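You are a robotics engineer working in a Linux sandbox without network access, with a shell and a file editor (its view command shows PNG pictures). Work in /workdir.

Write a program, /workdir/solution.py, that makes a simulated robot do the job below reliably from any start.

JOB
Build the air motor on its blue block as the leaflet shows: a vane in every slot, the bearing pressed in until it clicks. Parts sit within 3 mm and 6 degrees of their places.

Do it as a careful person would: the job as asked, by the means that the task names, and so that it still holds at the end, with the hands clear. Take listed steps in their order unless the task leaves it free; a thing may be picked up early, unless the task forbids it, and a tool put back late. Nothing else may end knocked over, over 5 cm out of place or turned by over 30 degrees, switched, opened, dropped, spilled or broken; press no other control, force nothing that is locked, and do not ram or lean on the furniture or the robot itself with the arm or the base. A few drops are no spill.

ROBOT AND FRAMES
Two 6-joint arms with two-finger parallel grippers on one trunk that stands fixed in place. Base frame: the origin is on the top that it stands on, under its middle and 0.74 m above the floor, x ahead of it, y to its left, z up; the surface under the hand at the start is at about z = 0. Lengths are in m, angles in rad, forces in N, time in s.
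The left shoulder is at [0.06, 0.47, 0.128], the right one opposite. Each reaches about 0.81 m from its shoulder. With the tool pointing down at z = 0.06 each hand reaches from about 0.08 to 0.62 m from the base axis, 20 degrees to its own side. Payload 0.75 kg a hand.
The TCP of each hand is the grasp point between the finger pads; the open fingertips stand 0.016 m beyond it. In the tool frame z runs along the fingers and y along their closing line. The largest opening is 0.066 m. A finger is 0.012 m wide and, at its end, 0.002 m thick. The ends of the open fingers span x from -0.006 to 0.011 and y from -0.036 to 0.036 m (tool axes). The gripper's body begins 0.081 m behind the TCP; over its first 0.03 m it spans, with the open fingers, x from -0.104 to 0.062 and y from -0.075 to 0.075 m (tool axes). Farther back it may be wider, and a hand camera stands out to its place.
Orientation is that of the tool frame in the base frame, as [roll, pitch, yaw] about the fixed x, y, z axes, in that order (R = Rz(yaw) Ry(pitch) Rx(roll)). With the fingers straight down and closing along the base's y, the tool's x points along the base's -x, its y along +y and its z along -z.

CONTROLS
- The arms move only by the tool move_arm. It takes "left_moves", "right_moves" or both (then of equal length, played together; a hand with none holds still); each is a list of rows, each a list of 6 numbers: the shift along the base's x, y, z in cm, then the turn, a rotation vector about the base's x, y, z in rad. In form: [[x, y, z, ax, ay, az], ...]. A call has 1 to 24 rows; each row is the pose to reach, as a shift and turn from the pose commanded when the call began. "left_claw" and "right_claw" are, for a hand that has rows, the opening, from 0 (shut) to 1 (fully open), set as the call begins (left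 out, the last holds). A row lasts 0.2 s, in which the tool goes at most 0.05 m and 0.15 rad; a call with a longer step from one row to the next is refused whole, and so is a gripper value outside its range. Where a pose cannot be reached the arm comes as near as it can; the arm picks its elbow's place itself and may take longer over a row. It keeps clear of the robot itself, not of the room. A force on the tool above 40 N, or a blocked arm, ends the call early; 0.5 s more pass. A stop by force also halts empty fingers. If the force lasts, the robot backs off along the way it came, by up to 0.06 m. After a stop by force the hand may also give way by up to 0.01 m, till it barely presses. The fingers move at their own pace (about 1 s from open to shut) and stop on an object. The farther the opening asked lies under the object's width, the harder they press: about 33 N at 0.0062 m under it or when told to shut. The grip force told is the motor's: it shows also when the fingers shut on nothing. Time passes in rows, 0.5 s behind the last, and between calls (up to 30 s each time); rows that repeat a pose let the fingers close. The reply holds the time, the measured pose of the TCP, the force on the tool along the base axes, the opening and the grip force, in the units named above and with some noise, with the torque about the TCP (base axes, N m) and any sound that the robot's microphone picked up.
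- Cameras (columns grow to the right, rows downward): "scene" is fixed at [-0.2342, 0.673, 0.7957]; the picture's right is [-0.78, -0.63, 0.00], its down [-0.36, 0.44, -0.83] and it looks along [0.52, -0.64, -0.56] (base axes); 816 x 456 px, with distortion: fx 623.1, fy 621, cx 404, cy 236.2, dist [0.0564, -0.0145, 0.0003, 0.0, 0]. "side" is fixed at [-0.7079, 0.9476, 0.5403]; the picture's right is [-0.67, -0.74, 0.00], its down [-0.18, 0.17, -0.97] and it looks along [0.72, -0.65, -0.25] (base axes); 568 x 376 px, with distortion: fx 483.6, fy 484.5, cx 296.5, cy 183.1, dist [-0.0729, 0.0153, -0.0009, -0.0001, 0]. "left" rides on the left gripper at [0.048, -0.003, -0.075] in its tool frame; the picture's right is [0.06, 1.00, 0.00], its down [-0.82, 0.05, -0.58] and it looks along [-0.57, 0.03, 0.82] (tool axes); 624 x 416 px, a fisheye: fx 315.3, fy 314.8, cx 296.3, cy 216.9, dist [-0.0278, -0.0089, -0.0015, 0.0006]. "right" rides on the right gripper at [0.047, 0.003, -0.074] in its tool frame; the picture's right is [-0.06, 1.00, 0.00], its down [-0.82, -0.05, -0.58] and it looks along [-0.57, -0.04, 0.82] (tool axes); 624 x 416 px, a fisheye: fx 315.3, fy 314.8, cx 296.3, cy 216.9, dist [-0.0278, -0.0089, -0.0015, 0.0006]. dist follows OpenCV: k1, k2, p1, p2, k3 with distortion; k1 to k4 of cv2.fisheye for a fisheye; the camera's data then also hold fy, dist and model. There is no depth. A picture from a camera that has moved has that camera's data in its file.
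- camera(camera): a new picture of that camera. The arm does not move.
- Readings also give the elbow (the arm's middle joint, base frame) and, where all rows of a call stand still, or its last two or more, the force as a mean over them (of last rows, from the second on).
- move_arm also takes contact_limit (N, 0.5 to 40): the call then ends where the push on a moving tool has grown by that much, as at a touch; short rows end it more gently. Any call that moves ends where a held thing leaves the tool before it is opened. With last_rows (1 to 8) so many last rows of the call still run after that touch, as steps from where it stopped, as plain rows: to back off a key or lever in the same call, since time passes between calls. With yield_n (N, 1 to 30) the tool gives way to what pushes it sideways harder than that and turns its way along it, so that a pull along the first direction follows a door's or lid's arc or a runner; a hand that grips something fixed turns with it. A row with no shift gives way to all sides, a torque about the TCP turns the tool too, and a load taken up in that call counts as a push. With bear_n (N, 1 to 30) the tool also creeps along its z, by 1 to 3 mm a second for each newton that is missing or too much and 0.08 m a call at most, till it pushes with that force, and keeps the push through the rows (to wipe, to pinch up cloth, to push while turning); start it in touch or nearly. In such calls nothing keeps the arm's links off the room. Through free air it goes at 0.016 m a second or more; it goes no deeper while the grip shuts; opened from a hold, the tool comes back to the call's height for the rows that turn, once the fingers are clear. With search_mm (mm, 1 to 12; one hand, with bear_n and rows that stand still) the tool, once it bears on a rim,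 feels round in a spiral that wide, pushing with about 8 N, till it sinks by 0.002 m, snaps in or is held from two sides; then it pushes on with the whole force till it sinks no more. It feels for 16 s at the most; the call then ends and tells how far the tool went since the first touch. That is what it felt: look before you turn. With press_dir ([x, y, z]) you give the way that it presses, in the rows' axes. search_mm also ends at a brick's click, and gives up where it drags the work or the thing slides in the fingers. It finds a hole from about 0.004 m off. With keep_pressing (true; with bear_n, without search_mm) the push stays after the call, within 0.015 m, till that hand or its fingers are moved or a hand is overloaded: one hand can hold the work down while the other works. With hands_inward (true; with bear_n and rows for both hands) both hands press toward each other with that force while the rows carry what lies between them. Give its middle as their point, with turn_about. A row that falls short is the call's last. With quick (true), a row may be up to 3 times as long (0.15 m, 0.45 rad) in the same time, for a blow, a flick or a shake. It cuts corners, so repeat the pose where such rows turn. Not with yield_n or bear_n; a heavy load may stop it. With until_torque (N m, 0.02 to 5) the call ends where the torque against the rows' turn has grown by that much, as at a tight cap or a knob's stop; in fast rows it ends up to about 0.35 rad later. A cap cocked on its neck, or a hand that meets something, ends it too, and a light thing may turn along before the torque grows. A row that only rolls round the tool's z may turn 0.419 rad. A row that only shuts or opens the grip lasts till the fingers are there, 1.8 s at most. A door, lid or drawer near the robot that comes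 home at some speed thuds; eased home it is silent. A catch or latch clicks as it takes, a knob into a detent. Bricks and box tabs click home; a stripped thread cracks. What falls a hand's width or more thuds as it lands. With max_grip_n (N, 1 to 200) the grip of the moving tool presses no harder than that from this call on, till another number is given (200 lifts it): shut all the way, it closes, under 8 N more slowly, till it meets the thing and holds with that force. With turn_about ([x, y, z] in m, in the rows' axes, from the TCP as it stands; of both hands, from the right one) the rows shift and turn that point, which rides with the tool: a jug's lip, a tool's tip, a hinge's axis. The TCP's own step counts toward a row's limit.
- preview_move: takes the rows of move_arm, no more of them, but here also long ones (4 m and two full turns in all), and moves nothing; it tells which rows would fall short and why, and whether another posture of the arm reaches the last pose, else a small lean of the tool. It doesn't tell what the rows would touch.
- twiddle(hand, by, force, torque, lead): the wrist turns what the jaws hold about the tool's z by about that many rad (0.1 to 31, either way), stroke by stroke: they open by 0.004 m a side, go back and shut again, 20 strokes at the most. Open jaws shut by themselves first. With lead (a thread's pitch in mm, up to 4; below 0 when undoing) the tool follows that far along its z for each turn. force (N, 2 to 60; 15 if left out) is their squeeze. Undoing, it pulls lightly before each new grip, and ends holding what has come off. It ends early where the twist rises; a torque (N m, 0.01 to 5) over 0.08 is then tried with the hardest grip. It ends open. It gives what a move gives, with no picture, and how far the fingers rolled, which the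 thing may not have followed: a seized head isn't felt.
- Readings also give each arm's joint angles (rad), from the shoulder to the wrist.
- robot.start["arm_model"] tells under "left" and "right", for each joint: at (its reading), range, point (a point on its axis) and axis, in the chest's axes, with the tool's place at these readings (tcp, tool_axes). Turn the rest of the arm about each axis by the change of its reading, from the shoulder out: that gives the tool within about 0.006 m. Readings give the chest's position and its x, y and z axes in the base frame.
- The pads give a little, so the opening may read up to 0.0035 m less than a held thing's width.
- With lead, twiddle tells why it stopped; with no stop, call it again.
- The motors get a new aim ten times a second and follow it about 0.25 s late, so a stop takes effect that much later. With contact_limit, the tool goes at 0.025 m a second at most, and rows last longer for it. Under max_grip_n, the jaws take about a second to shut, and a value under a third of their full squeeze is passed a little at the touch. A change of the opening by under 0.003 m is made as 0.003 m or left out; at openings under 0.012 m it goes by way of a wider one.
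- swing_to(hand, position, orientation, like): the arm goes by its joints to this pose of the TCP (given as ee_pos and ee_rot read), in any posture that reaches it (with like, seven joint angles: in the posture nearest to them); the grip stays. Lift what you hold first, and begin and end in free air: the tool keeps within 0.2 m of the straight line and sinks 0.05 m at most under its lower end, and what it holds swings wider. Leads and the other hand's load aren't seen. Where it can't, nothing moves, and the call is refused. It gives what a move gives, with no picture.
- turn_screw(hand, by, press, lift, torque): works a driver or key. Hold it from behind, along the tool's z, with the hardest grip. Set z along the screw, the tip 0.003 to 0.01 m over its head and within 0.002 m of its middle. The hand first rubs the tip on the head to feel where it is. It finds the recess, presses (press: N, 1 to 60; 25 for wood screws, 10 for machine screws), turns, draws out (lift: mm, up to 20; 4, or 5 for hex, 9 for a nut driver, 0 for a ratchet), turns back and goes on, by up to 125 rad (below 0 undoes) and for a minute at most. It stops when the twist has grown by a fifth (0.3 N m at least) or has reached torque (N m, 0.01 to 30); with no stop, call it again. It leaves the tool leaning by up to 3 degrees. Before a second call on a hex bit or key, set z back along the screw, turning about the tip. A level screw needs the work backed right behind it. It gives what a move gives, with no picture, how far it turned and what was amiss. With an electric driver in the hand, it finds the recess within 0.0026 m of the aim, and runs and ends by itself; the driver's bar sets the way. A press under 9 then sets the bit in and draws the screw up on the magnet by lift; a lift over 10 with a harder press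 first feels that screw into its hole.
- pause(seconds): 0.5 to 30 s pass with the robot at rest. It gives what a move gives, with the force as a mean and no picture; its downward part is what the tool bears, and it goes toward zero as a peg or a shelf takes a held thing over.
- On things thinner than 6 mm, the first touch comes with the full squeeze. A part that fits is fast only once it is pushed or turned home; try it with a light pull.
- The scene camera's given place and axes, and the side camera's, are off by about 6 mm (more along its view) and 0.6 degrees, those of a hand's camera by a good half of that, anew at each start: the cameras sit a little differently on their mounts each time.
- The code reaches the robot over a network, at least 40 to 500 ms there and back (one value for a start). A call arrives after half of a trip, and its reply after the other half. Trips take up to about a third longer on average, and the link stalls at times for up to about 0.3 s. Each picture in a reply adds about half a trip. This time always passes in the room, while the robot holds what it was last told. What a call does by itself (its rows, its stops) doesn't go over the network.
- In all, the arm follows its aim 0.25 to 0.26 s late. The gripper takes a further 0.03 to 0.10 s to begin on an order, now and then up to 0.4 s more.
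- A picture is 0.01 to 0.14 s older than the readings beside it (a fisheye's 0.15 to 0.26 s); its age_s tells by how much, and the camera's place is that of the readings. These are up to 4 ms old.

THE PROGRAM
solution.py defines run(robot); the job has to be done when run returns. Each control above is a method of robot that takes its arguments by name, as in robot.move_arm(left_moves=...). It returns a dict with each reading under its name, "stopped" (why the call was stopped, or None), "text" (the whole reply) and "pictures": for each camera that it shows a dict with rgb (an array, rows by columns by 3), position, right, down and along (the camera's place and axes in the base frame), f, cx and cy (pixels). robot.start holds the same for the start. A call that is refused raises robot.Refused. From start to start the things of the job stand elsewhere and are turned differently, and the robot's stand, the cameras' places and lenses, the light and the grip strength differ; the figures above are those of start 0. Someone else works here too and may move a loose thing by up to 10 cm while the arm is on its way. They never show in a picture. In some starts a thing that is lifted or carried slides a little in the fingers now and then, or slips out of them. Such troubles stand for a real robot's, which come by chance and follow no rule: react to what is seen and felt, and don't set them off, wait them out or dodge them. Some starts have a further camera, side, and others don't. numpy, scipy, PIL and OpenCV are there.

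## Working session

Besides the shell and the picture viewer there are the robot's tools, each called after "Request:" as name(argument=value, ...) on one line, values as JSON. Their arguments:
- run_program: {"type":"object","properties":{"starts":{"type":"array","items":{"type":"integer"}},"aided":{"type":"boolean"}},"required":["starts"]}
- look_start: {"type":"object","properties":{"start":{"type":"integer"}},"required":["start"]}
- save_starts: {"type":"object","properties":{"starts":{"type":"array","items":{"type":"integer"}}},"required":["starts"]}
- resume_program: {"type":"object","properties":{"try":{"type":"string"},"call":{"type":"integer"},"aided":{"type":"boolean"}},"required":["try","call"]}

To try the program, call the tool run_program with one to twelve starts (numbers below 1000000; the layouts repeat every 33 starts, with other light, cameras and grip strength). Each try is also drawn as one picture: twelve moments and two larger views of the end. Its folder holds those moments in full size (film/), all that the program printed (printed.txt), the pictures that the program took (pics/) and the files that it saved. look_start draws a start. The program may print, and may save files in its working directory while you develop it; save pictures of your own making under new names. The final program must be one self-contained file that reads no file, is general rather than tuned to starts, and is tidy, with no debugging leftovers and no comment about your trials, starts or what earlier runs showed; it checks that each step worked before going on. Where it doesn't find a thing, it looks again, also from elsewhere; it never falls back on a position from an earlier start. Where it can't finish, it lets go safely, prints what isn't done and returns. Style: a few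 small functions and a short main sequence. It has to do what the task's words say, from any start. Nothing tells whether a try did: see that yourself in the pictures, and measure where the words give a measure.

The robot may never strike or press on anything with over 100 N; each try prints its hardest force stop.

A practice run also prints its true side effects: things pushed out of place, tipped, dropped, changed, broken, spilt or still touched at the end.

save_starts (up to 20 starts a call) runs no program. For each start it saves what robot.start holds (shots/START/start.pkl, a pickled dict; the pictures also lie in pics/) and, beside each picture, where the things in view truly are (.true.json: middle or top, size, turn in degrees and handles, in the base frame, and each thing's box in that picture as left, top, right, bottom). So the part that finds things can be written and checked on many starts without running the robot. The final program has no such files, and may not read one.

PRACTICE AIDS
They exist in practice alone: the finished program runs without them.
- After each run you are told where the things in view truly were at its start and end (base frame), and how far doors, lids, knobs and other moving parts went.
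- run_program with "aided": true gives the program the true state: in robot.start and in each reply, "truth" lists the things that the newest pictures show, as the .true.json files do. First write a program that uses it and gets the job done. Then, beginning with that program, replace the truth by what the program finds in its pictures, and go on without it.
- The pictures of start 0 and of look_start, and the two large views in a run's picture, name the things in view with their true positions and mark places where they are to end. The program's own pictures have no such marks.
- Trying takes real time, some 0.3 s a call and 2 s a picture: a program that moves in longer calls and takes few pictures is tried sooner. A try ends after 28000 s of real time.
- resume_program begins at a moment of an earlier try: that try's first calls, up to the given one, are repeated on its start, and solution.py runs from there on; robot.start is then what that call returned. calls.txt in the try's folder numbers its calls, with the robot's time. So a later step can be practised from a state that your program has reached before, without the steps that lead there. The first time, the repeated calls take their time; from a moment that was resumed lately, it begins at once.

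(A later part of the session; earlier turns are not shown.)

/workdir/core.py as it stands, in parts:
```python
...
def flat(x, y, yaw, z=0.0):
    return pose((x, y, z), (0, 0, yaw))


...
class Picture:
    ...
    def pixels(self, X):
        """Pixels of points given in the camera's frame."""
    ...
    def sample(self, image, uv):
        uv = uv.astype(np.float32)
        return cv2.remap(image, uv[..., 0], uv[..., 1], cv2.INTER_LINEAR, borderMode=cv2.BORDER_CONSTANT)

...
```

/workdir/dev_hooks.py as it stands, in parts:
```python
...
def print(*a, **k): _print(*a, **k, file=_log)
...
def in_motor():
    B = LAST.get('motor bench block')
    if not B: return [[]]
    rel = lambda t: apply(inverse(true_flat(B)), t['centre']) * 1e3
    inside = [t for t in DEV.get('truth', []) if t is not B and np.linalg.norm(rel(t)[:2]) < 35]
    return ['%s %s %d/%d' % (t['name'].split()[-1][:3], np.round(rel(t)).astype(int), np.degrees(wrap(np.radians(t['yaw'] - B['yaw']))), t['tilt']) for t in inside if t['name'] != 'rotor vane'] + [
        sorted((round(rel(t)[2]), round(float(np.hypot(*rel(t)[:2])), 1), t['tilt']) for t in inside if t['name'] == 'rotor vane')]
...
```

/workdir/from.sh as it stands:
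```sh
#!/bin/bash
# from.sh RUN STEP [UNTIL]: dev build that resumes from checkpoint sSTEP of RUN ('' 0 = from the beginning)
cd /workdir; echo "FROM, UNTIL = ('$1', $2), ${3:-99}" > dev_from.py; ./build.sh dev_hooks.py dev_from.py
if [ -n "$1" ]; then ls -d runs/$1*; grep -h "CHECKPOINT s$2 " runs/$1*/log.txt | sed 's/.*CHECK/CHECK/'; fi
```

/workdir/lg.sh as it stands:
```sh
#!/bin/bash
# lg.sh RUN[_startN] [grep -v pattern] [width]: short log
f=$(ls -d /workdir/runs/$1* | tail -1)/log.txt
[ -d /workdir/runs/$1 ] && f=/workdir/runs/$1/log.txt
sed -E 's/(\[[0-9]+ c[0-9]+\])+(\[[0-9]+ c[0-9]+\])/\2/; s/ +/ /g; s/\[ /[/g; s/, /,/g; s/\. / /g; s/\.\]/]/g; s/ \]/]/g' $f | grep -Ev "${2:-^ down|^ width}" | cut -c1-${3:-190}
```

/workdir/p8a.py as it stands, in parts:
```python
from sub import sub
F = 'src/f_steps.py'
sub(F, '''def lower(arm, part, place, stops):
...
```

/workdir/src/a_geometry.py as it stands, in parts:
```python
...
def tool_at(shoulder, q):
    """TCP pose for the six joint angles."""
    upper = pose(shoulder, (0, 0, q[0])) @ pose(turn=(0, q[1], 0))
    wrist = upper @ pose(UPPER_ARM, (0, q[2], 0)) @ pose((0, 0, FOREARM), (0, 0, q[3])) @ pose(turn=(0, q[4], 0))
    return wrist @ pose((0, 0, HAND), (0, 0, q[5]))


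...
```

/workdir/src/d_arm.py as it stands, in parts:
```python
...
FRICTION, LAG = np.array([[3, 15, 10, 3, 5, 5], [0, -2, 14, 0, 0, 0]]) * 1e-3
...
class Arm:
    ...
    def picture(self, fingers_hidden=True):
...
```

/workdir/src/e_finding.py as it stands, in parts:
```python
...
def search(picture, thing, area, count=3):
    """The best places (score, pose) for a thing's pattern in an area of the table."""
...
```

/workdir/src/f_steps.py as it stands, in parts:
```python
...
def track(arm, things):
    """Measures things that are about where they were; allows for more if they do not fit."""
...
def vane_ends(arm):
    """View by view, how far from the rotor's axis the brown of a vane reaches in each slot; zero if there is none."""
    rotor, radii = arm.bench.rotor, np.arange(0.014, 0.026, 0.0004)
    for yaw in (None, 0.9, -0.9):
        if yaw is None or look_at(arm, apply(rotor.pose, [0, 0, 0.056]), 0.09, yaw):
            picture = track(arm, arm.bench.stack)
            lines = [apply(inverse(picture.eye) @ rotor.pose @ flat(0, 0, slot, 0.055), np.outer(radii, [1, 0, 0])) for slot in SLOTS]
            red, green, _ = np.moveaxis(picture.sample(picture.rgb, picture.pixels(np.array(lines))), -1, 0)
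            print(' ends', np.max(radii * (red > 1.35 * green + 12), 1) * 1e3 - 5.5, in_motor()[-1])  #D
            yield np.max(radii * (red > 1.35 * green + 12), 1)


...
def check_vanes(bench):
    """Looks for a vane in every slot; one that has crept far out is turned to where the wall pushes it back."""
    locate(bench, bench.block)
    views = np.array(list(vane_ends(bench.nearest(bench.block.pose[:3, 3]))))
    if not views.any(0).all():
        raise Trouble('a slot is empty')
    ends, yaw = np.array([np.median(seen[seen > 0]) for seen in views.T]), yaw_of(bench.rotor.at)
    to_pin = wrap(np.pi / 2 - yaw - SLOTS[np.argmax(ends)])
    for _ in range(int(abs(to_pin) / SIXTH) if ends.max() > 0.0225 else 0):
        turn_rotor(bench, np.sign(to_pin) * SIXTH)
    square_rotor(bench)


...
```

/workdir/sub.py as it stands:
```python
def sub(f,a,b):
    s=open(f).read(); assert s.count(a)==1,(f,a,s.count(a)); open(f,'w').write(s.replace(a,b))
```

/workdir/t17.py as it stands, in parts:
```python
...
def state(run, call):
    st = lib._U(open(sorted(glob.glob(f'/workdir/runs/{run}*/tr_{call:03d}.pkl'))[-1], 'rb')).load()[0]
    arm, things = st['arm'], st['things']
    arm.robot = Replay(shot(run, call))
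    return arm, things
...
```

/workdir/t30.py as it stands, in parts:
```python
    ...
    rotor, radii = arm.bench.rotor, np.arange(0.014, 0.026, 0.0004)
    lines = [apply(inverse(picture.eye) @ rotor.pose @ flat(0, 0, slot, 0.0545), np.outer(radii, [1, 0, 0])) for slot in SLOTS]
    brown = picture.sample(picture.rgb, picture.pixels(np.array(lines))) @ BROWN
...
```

```bash
cd /workdir && cat > p1.py <<'EOF'
from sub import sub
sub('src/f_steps.py', '''flat(0, 0, slot, 0.055), np.outer''', '''flat(0, 0, slot, 0.0545), np.outer''')
sub('src/f_steps.py', '''            red, green, _ = np.moveaxis(picture.sample(picture.rgb, picture.pixels(np.array(lines))), -1, 0)
            print(' ends', np.max(radii * (red > 1.35 * green + 12), 1) * 1e3 - 5.5, in_motor()[-1])  #D
            yield np.max(radii * (red > 1.35 * green + 12), 1)
''', '''            brown = picture.sample(picture.rgb, picture.pixels(np.array(lines))) @ [1, -1.2, 0]
            print(' ends', np.max(radii * (brown > max(9, 0.5 * brown.max())), 1) * 1e3 - 5.5, brown.max().round(), in_motor()[-1])  #D
            yield np.max(radii * (brown > max(9, 0.5 * brown.max())), 1)
''')
sub('src/f_steps.py', '''np.array([np.median(seen[seen > 0]) for seen in views.T])''', '''np.where(views > 0, views, 1).min(0)''')
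EOF
PYTHONPATH=. python p1.py; ./from.sh '' 0
```

```text
(no output)
```

Request:
run_program(starts=[39,52,50,42], aided=true)

```text
start 39: the program ran to its end; ended at 1437 s after 703 calls; force stops 0; side effects: none; picture: runs/054_start39/film.png
truly, at the start (base frame, m): motor bench block middle [0.136, -0.108, 0.017], turned 164.0 degrees; motor cylinder middle [0.232, 0.04, 0.023], turned -34.0 degrees; dowel pin middle [0.201, 0.16, 0.039], turned -126.0 degrees; motor rotor middle [0.306, 0.167, 0.02], turned 58.0 degrees; rotor vane middle [0.297, -0.277, 0.028], turned 15.0 degrees; rotor vane middle [0.306, -0.312, 0.028], turned 15.0 degrees; rotor vane middle [0.316, -0.347, 0.028], turned 15.0 degrees; rotor vane middle [0.325, -0.381, 0.028], turned 15.0 degrees; rotor vane middle [0.334, -0.416, 0.028], turned 15.0 degrees; rotor vane middle [0.343, -0.451, 0.028], turned 15.0 degrees; front end plate middle [0.403, -0.121, 0.006], turned 126.0 degrees; ball bearing middle [0.429, -0.379, 0.004], turned -16.0 degrees; rotor holder middle [0.223, 0.191, 0.01], turned -126.0 degrees; vane holder middle [0.32, -0.364, 0.009], turned -75.0 degrees; air motor leaflet middle [0.587, -0.136, 0.133], turned -93.0 degrees
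truly, at the end (base frame, m): motor bench block middle [0.136, -0.108, 0.017], turned 164.0 degrees; motor cylinder middle [0.136, -0.108, 0.053], turned 165.0 degrees; dowel pin middle [0.129, -0.132, 0.048], turned -137.0 degrees; motor rotor middle [0.136, -0.108, 0.061], turned -17.0 degrees; rotor vane middle [0.125, -0.118, 0.052], turned 43.0 degrees; rotor vane middle [0.139, -0.122, 0.052], turned 103.0 degrees; rotor vane middle [0.15, -0.113, 0.052], turned 162.0 degrees; rotor vane middle [0.121, -0.104, 0.052], turned -18.0 degrees; rotor vane middle [0.146, -0.099, 0.052], turned -137.0 degrees; rotor vane middle [0.133, -0.095, 0.052], turned -78.0 degrees; front end plate middle [0.136, -0.108, 0.081], turned 163.0 degrees; ball bearing middle [0.136, -0.108, 0.085], turned 59.0 degrees; vane holder middle [0.324, -0.363, 0.009], turned -75.0 degrees; fuse stand middle [0.275, 0.79, 0.007], turned 0.0 degrees

start 52: the program ran to its end; ended at 468 s after 201 calls; force stops 5, the hardest at 40 N; side effects: motor cylinder is still touched; picture: runs/054_start52/film.png
truly, at the start (base frame, m): motor bench block middle [0.42, 0.122, 0.017], turned -180.0 degrees; motor cylinder middle [0.327, -0.195, 0.023], turned -167.0 degrees; dowel pin middle [0.152, 0.224, 0.039], turned -93.0 degrees; motor rotor middle [0.281, 0.13, 0.042], turned 101.0 degrees; rotor vane middle [0.132, -0.044, 0.028], turned 24.0 degrees; rotor vane middle [0.146, -0.077, 0.028], turned 24.0 degrees; rotor vane middle [0.161, -0.11, 0.028], turned 24.0 degrees; rotor vane middle [0.175, -0.143, 0.028], turned 24.0 degrees; rotor vane middle [0.19, -0.175, 0.028], turned 24.0 degrees; rotor vane middle [0.204, -0.208, 0.028], turned 24.0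 degrees; front end plate middle [0.128, 0.062, 0.006], turned -95.0 degrees; ball bearing middle [0.46, -0.265, 0.004], turned -54.0 degrees; vane holder middle [0.168, -0.126, 0.009], turned -66.0 degrees; rotor holder middle [0.154, 0.262, 0.01], turned -93.0 degrees; air motor leaflet middle [0.599, 0.006, 0.133], turned -90.0 degrees
truly, at the end (base frame, m): motor bench block middle [0.42, 0.122, 0.017], turned -180.0 degrees; motor cylinder middle [0.458, 0.032, 0.137], turned -174.0 degrees; dowel pin middle [0.419, 0.095, 0.056], turned 31.0 degrees; motor rotor middle [0.281, 0.13, 0.042], turned 101.0 degrees; rotor vane middle [0.132, -0.044, 0.028], turned 24.0 degrees; rotor vane middle [0.146, -0.077, 0.028], turned 24.0 degrees; rotor vane middle [0.161, -0.11, 0.028], turned 24.0 degrees; rotor vane middle [0.175, -0.143, 0.028], turned 24.0 degrees; rotor vane middle [0.19, -0.175, 0.028], turned 24.0 degrees; rotor vane middle [0.204, -0.208, 0.028], turned 24.0 degrees; front end plate middle [0.128, 0.062, 0.006], turned -95.0 degrees; ball bearing middle [0.46, -0.265, 0.004], turned -54.0 degrees; air motor leaflet middle [0.599, 0.006, 0.133], turned -90.0 degrees; vane holder middle [0.168, -0.126, 0.009], turned -66.0 degrees; rotor holder middle [0.154, 0.26, 0.01], turned -93.0 degrees

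start 50: the program ran to its end; ended at 1128 s after 631 calls; force stops 0; side effects: none; picture: runs/054_start50/film.png
truly, at the start (base frame, m): motor bench block middle [0.259, 0.039, 0.017], turned -132.0 degrees; motor cylinder middle [0.282, -0.153, 0.023], turned -108.0 degrees; dowel pin middle [0.213, 0.218, 0.039], turned -120.0 degrees; motor rotor middle [0.076, 0.096, 0.042], turned 122.0 degrees; rotor vane middle [0.191, -0.11, 0.028], turned -10.0 degrees; rotor vane middle [0.185, -0.146, 0.028], turned -10.0 degrees; rotor vane middle [0.178, -0.181, 0.028], turned -10.0 degrees; rotor vane middle [0.172, -0.217, 0.028], turned -10.0 degrees; rotor vane middle [0.166, -0.252, 0.028], turned -10.0 degrees; rotor vane middle [0.16, -0.288, 0.028], turned -10.0 degrees; front end plate middle [0.107, 0.008, 0.006], turned 133.0 degrees; ball bearing middle [0.207, -0.352, 0.004], turned -14.0 degrees; air motor leaflet middle [0.463, -0.086, 0.133], turned -89.0 degrees; vane holder middle [0.175, -0.199, 0.009], turned -100.0 degrees; rotor holder middle [0.232, 0.251, 0.01], turned -120.0 degrees
truly, at the end (base frame, m): motor bench block middle [0.259, 0.039, 0.017], turned -132.0 degrees; motor cylinder middle [0.259, 0.039, 0.053], turned -130.0 degrees; dowel pin middle [0.278, 0.023, 0.048], turned 136.0 degrees; motor rotor middle [0.259, 0.039, 0.061], turned -14.0 degrees; rotor vane middle [0.242, 0.044, 0.052], turned -18.0 degrees; rotor vane middle [0.249, 0.029, 0.052], turned 43.0 degrees; rotor vane middle [0.263, 0.024, 0.052], turned 103.0 degrees; rotor vane middle [0.274, 0.036, 0.052], turned 162.0 degrees; rotor vane middle [0.255, 0.055, 0.052], turned -77.0 degrees; rotor vane middle [0.27,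 0.05, 0.052], turned 43.0 degrees; front end plate middle [0.26, 0.039, 0.081], turned -131.0 degrees; ball bearing middle [0.207, -0.352, 0.004], turned -14.0 degrees; vane holder middle [0.176, -0.193, 0.009], turned -100.0 degrees; air motor leaflet middle [0.463, -0.086, 0.133], turned -89.0 degrees; rotor holder middle [0.232, 0.25, 0.01], turned -119.0 degrees

start 42: the program ran to its end; ended at 1191 s after 603 calls; force stops 0; side effects: none; picture: runs/054_start42/film.png
truly, at the start (base frame, m): motor bench block middle [0.354, -0.122, 0.017], turned 73.0 degrees; motor cylinder middle [0.115, 0.097, 0.023], turned -130.0 degrees; dowel pin middle [0.313, 0.188, 0.039], turned -102.0 degrees; motor rotor middle [0.135, 0.231, 0.042], turned -101.0 degrees; rotor vane middle [0.358, -0.266, 0.028], turned 12.0 degrees; rotor vane middle [0.366, -0.301, 0.028], turned 12.0 degrees; rotor vane middle [0.373, -0.336, 0.028], turned 12.0 degrees; rotor vane middle [0.381, -0.371, 0.028], turned 12.0 degrees; rotor vane middle [0.389, -0.407, 0.028], turned 12.0 degrees; rotor vane middle [0.397, -0.442, 0.028], turned 12.0 degrees; front end plate middle [0.106, -0.069, 0.006], turned 140.0 degrees; ball bearing middle [0.275, -0.523, 0.004], turned 156.0 degrees; vane holder middle [0.377, -0.354, 0.009], turned -78.0 degrees; rotor holder middle [0.321, 0.225, 0.01], turned -102.0 degrees; fuse stand middle [0.275, 0.79, 0.007], turned 0.0 degrees
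truly, at the end (base frame, m): motor bench block middle [0.354, -0.122, 0.017], turned 73.0 degrees; motor cylinder middle [0.354, -0.123, 0.053], turned 74.0 degrees; dowel pin middle [0.33, -0.115, 0.048], turned -50.0 degrees; motor rotor middle [0.354, -0.122, 0.061], turned 72.0 degrees; rotor vane middle [0.364, -0.134, 0.052], turned 129.0 degrees; rotor vane middle [0.369, -0.119, 0.052], turned -171.0 degrees; rotor vane middle [0.359, -0.107, 0.052], turned -112.0 degrees; rotor vane middle [0.349, -0.137, 0.052], turned 68.0 degrees; rotor vane middle [0.344, -0.111, 0.052], turned -51.0 degrees; rotor vane middle [0.339, -0.125, 0.052], turned 9.0 degrees; front end plate middle [0.354, -0.122, 0.081], turned 74.0 degrees; ball bearing middle [0.354, -0.122, 0.085], turned -129.0 degrees; vane holder middle [0.378, -0.357, 0.009], turned -78.0 degrees; fuse stand middle [0.275, 0.79, 0.007], turned 0.0 degrees
```

```bash
cd /workdir; cat > sm.sh <<'EOF'
#!/bin/bash
# sm.sh RUN: one-screen summary of each start
cd /workdir; for d in runs/$1*; do echo "== $d"; ./lg.sh ${d#runs/} 'xxxx' ${2:-200} | grep -E 'STEP|TROUBLE|AGAIN|MOVED|STOPPED|SOUND|END|ENOUGH|Error| wide|Stopped' | sed -E 's/STEP ([a-z]+_)?([a-z]{3}).*/\2/; s/^STOPPED.*/STOPPED/' | tr '\n' ';' ; echo; done
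EOF
./sm.sh 054
```

```text
== runs/054_start39
ove;bea;TROUBLE get_bearings the block cannot be measured;par;pin;[34 c217] wide [('pin stand',80,13),('pin',45,10)][35 c217] -> [-5.92 6.58 -0.08] [(80,79),(45,44)];cyl;[61 c279] wide [('cylinder',148,47)][62 c279] -> [-2.61 6.91 0.05] [(144,122)];pin;rot;[101 c368] wide [('block',57,40),('pin',13,6),('cylinder',109,45),('rotor',99,70)][102 c368] -> [0.22 -2.76 -0.2] [(70,50),(13,6),(109,68),(99,70)];rot;van;van;van;van;van;van;van;pla;bea;bea;SOUND heard: snap;END 703 1297 cam 237 move 927 cpu 136 ['cyl [0 0 53] 0/0','pin [0 25 48] 58/0','rot [0 0 61] 178/0','pla [0 0 81] 0/0','bea [0 0 85] -105/0',[(52,13.3,0),(52,13.5,0),(52,14.3,0),(52,14.9,0),(52,14.9,0;
== runs/054_start42
ove;bea;par;pin;cyl; AGAIN;pin;rot;rot;van;van;van;van;van;van;van;pla;bea;bea;SOUND heard: snap;END 603 1200 cam 233 move 859 cpu 110 ['cyl [-1 0 53] 0/0','pin [0 25 48] -123/0','rot [0 0 61] 0/0','pla [0 0 81] 0/0','bea [0 0 85] 158/0',[(52,14.9,0),(52,15.3,0),(52,15.3,0),(52,15.6,0),(52,15.8,0;
== runs/054_start50
ove;bea;par;pin;cyl;STOPPED;TROUBLE set_cylinder the cylinder has slipped from the fingers;pin;TROUBLE press_pin the pin does not go home;[78 c252] wide [('block',67,30),('pin',11,2),('cylinder',80,26)][79 c252] -> [0.36 5.65 0.04] [(60,60),(11,6),(77,55)];rot;rot;van;van;van;van;van;van;[173 c505] wide [('vane holder',99,64),('vane',40,1)][174 c505] -> [-1.77 -5.07 -0.06] [(98,90),(46,37)];van;pla;[195 c563] wide [('front plate',112,24)][196 c563] -> [-0.17 -6.75 -0.24] [(112,81)];bea;TROUBLE set_bearing the fingers missed the bearing;TROUBLE set_bearing the fingers missed the bearing;ENOUGH;END 632 1074 cam 170 move 792 cpu 115 ['cyl [0 0 53] 2/0','pin [-1 25 48] -91/1','rot [0 0 61] 117/0','pla [-1 1 81] 0/0',[(52,14.1,0),(52,15.3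,0),(52,15.5,0),(52,15.6,0),(52,16.5,0),(52,17.7,0)]];
== runs/054_start52
ove;bea;par;pin;cyl; AGAIN;STOPPED;TROUBLE set_cylinder the arm met something on its way;STOPPED;STOPPED;TROUBLE set_cylinder the arm met something on its way;STOPPED;STOPPED;TROUBLE set_cylinder the arm met something on its way;TROUBLE set_cylinder a place is out of reach;ENOUGH;END 202 404 cam 79 move 277 cpu 48 ['pin [1 27 56] -149/4',[]];
```

```bash
cd /workdir && ./lg.sh 054_start52 '^CHECK|calibrate| width| guesses| round|slot costs|truth \[' 170 | sed -n '/STEP set_cyl/,$p' | head -40; grep -E 'leaflet|overview' runs/054_start52/log.txt | cut -c1-100 | head -5; grep -B3 True runs/054_start52/moves.txt | head -12
```

```text
STEP set_cylinder
[43 c141] spot cylinder True 145 112 [-0.13 0.12] true-off [2 -0] 1
plan cylinder right 3.58 lean 0.75 [0.54 0.07 2.4 1.45 0.5 -1.99] [1.01 0.82 0.98 0.05 0.61 -0.03]
[44 c145] settle cylinder [2.3 0.9 12.4 9.1 10.7] [(118,76)]
[45 c147] settle cylinder [0 1.3 0.3 6.3 -1.1] [(123,70)]
[46 c149] settle cylinder [-1.1 0.7 0.1 5.6 -1.8] [(122,71)]
 held 116 84 [-0.18 -0.21 -0.35 4.42 -16.65] true [-2 -1 -0] tilt 0
 peek cylinder 116 87 [0 0.06 -0.06 1.23 -6.61] true [-1 -2 -1] tilt 1 (47,47,array([-0.78,24.19,89.34]))
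 peek cylinder 116 83 [0.02 0.01 -0.02 0.5 -23.83] true [-2 -1 -0] tilt 0 (47,46,array([0.64,24.79,89.98]))
[54 c161] settle cylinder [-0.5 -0.8 6.7 3.1 -2] [(46,46),(116,80)]
[55 c163] settle cylinder [1.4 0.3 -1.9 6.9 2.7] [(56,52),(116,86)]
[56 c165] settle cylinder [-0.5 0.5 -4.7 6.3 1.8] [(58,52),(116,81)]
[57 c167] settle cylinder [0 -0.7 1.5 2.1 3.6] [(49,48),(116,79)]
[58 c169] lower cylinder 58.3 [0.3 0.2 -1.4 2.5 2.5] 0.5 [(61,50),(116,78)] true [-2 -2 -1] tilt 0
[59 c171] lower cylinder 53.8 [-0.1 -0.4 3.3 5.1 2.3] 1.2 [(59,52),(116,76)] true [-1 -1 -1] tilt 0
[60 c173] lower cylinder 48.3 [0.3 0.2 3.3 5.7 3.2] -0.4 [(61,53),(116,77)] true [-2 -2 -0] tilt 1
[61 c175] lower cylinder 34.0 [1 -0.6 -0.8 3.4 2.8] 0.4 [(70,58),(116,77)] true [-2 -2 -1] tilt 1
[62 c177] lower cylinder 26.0 [1.2 0.3 -1.2 3 -3] 1.2 [(76,61),(116,83)] true [-2 -1 -1] tilt 0
[63 c179] lower cylinder 18.0 [1.1 0 2.2 1.8 -5.6] 1.3 [(73,63),(116,83)] true [-2 -1 -1] tilt 1
[64 c181] lower cylinder 9.0 [1.1 -0.2 0.1 1.8 -1.9] -0.2 [(81,57),(116,74)] true [-2 -1 -1] tilt 1
[65 c183] lower cylinder 2.0 [1.2 -0.5 0.7 3.8 -3.2] 1.1 [(73,51),(116,69)] true [-1 -2 -0] tilt 1
[66 c185] lower cylinder -3.0 [1 -1.1 5.3 10.6 -3.9] 2.8 [(74,50),(113,70)] true [-2 -2 -1] tilt 0
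 AGAIN
STOPPED stopped in row 4 (right hand): the force on the tool passed its limit at 40 N (the readings are from after the stop); the commanded pose is now the measured one
TROUBLE set_cylinder the arm met something on its way
STOPPED stopped in row 8 (right hand): the force on the tool passed its limit at 40 N (the readings are from after the stop); the commanded pose is now the measured one
STOPPED stopped in row 4 (right hand): the force on the tool passed its limit at 40 N (the readings are from after the stop); the commanded pose is now the measured one
TROUBLE set_cylinder the arm met something on its way
STOPPED stopped in row 8 (right hand): the force on the tool passed its limit at 40 N (the readings are from after the stop); the commanded pose is now the measured one
STOPPED stopped in row 5 (right hand): the force on the tool passed its limit at 40 N (the readings are from after the stop); the commanded pose is now the measured one
TROUBLE set_cylinder the arm met something on its way
[67 c197] spot block True 128 111 [0.21 -0.32] true-off [1 -0] -0
[70 c199] peek cylinder 122 99 [2.58 5.61 1.06 179.74 -796.38] true [-1 -0 -1] tilt 8 (47,45,array([0.97,28.22,89.76]))
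 peek cylinder 121 86 [-0.01 0.07 0.09 1.54 -1932.46] true [-1 -0 -1] tilt 8 (47,47,array([1.35,28.42,89.95]))
TROUBLE set_cylinder a place is out of reach
ENOUGH
END 202 404 cam 79 move 277 cpu 48 ['pin [1 27 56] -149/4',[]]
STEP overview
overview leaflet true-off [ 1. -1.] 1
overview block true-off [4. 2.] -1
overview leaflet true-off [ 1. -1.] 1
overview block true-off [4. 2.] -1
(182, 'right', 4, 430.5, [1.004, 0.81, 0.0, 0.998, 0.11, 0.6, -0.127], [3.6, 5.0, 3.1], [-0.34, 0.2, 0.06], False)
(184, 'right', 3, 432.6, [1.0, 0.812, 0.0, 0.998, 0.124, 0.595, -0.136], [-6.1, -8.8, 4.8], [-0.32, 0.25, -0.16], False)
(186, 'right', 12, 436.6, [1.0, 0.805, 0.0, 0.806, 0.093, 0.822, -0.096], [-0.8, -1.1, -12.7], [0.33, -0.09, -0.03], False)
(187, 'right', 14, 438.2, [1.004, 0.794, 0.0, 0.812, 0.091, 0.824, -0.093], [-14.0, -18.2, -8.0], [0.26, -0.26, -0.06], True)
(189, 'right', 11, 441.2, [1.0, 0.801, 0.0, 0.761, 0.087, 0.86, -0.098], [-13.6, -20.1, -9.2], [0.27, -0.19, -0.04], True)
(190, 'right', 16, 443.0, [0.984, 0.798, 0.0, 0.775, 0.086, 0.897, -0.101], [-12.1, -14.8, -7.0], [-0.3, 0.21, 0.02], True)
(192, 'right', 11, 445.9, [0.986, 0.803, 0.0, 0.719, 0.091, 0.909, -0.105], [1.4, 2.9, -1.7], [0.29, -0.2, -0.04], True)
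(193, 'right', 16, 447.8, [0.967, 0.789, 0.0, 0.761, 0.096, 0.942, -0.124], [-5.0, -6.9, -3.7], [-0.38, 0.12, 0.03], True)
```

```bash
cd /workdir && cat > t31.py <<'EOF'
from t17 import *
import sys
R = {}
for d in sorted(glob.glob('runs/%s*' % sys.argv[1])):
    run = d[5:]
    for l in open(d + '/log.txt'):
        m = re.search(r'c(\d+)\] (lower|settle) ([a-z ]+) (-?[\d.]+)?', l)
        if not m or (m[4] and float(m[4]) < 0): continue
        arm, things = state(run, int(m[1]))
        if not things[-1].held: continue
        s0 = arm.slack
        try: track(arm, things)
        except Trouble: continue
        e = arm.joints + arm.slack - arm.aim
        J = np.array([(tool_at(arm.shoulder, arm.aim + d) - tool_at(arm.shoulder, arm.aim))[:3, 3] for d in 1e-4 * np.eye(6)]) / 1e-4
        R.setdefault((m[2], m[3]), []).append(np.append(np.linalg.norm(J[:, :2], axis=1) * e, np.linalg.norm((e @ J)[:2])) * 1e3)
        if run.endswith(sys.argv[2]) and m[3] == sys.argv[3]: print(m[1], m[2], m[4], np.round(e * 1e3, 1), arm.way, np.round((arm.lag - LAG) * 1e3), np.round((arm.slack - s0) * 1e3, 1))
for k, v in R.items(): print(k, len(v), np.sqrt(np.mean(np.square(v), 0)))
EOF
python t31.py 054 52 cylinder | sed -E 's/ +/ /g'
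```

```text
161 settle None [-0.6 -0.1 -1.1 0.6 -1.2 0.7] [ 1. -1. 1. 1. -1. -1.] [0. 0. 0. 0. 0. 0.] [-0.6 -0.1 -1.1 0.6 -1.2 0.7]
163 settle None [ 0.3 1.4 0.8 4.9 4.2 -3. ] [ 1. 1. 1. 1. -1. -1.] [-1. -0. -1. 1. -1. 1.] [ 0.1 0.4 0.2 0. 0. -0. ]
165 settle None [ 0.5 -1. 18. -4.5 -18.6 -2.3] [ 1. 1. 1. 1. -1. -1.] [-0. 1. -0. 5. 3. -2.] [-0.2 0.1 -0.2 0.1 -0.3 0. ]
167 settle None [-0.3 0.9 -6. 3.6 3.3 -4. ] [ 1. 1. 1. 1. -1. -1.] [ 0. 1. 11. 3. -8. -4.] [0.1 0.1 0.2 0.2 0.1 0.1]
169 lower 58.3 [-1.1 -1.5 7.7 6.7 -6.5 -6.1] [ 1. 1. 1. 1. -1. -1.] [-0. 1. 6. 4. -6. -5.] [ 0. 0.3 0.1 0.1 -0.1 0.1]
171 lower 53.8 [-1.4 -3.3 -2.8 6.8 2.3 -5.7] [ 1. 1. 1. 1. -1. -1.] [ -0. 0. 12. 6. -10. -7.] [-0.1 0.1 -0.3 0.1 -0.4 0.1]
173 lower 48.3 [ 0.7 -7. 3.7 -1.3 -1. -3.5] [ 1. 1. 1. 1. -1. -1.] [-1. -2. 10. 8. -9. -8.] [-0.2 -0.3 0.1 0. 0.3 0. ]
175 lower 34.0 [ 1.3 3.7 -5.7 1.1 5.5 -2.1] [ 1. 1. 1. 1. -1. -1.] [-1. -7. 12. 8. -9. -9.] [ 0.3 -0.4 0.2 0.1 0.6 0.1]
177 lower 26.0 [ 1.1 -3.4 10.7 0.9 -8. 3.3] [ 1. 1. 1. 1. -1. -1.] [ -0. -4. 8. 8. -6. -10.] [-0.2 -0. 0.1 -0.1 -0.1 0. ]
179 lower 18.0 [ 2.7 -5. 2.1 -8.5 1.3 14.3] [ 1. 1. 1. 1. -1. -1.] [ 0. -7. 16. 8. -11. -9.] [ 0. 0.4 0.6 -0.1 0. -0.1]
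181 lower 9.0 [ 2.7 -3.6 7.1 -6.3 -5.7 9.8] [ 1. 1. 1. 1. -1. -1.] [ 1. -10. 17. 6. -10. -5.] [ 0.2 0.5 -0.4 0.5 -0.6 0.1]
183 lower 2.0 [ 2.6 -4. 7. -3.3 -7.1 5.1] [ 1. 1. 1. 1. -1. -1.] [ 2. -13. 22. 4. -14. -2.] [ 0.3 -0.6 0.1 -0.5 0.3 -0.2]
('settle', 'pin') 12 [0.33 0.12 1.34 0.33 1.12 0. 0.62]
('lower', 'pin') 4 [0.4 0.29 1.62 0.4 1.34 0. 0.6 ]
('settle', 'cylinder') 21 [0.69 0.02 1.41 0.45 0.89 0. 1.17]
('lower', 'cylinder') 36 [0.74 0.09 1.05 0.58 0.78 0. 0.79]
('settle', 'rotor') 4 [0.84 0.01 0.42 0.33 0.43 0. 1.33]
('lower', 'rotor') 18 [0.72 0.04 1.04 0.51 0.5 0. 1. ]
('settle', 'vane') 47 [0.67 0.01 1.04 0.41 0.81 0. 0.81]
('lower', 'vane') 36 [0.44 0.03 1.04 0.36 0.74 0. 0.58]
('settle', 'front plate') 6 [0.47 0.01 1.04 0.38 0.81 0. 0.43]
('lower', 'front plate') 15 [0.47 0.04 0.82 0.29 0.53 0. 0.45]
('settle', 'bearing') 4 [0.14 0. 0.5 0.11 0.42 0. 0.29]
('lower', 'bearing') 6 [0.17 0.02 0.68 0.36 0.41 0. 0.43]
```

```bash
cd /workdir && ls && wc -l src/*.py
```

```text
base.py
build.sh
cal.pkl
core.py
dbg.py
dev_from.py
dev_hooks.py
dev_prev.py
dev_run1.py
dev_run2.py
dev_run3.py
dev_run4.py
dev_x.py
dry.py
from.sh
lay.py
lg.sh
lib.py
mont.py
old
ov.py
p1.py
p8a.py
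p8b.py
p8c.py
p8d.py
p8e.py
p8f.py
pics
plot.py
raw.py
runs
shots
sm.sh
solution.py
src
src_ctx4
src_ctx5
src_ctx6
src_ctx7
src_ctx8
start0
sub.py
t10.py
t11.py
t12.py
t13.py
t14.py
t15.py
t16.py
t17.py
t18.py
t19.py
t20.py
t21.py
t22.py
t23.py
t24.py
t25.py
t26.py
t27.py
t28.py
t29.py
t30.py
t31.py
v
  110 src/a_geometry.py
  127 src/b_pictures.py
  262 src/c_outlines.py
  254 src/d_arm.py
  241 src/e_finding.py
  528 src/f_steps.py
 1522 total
```

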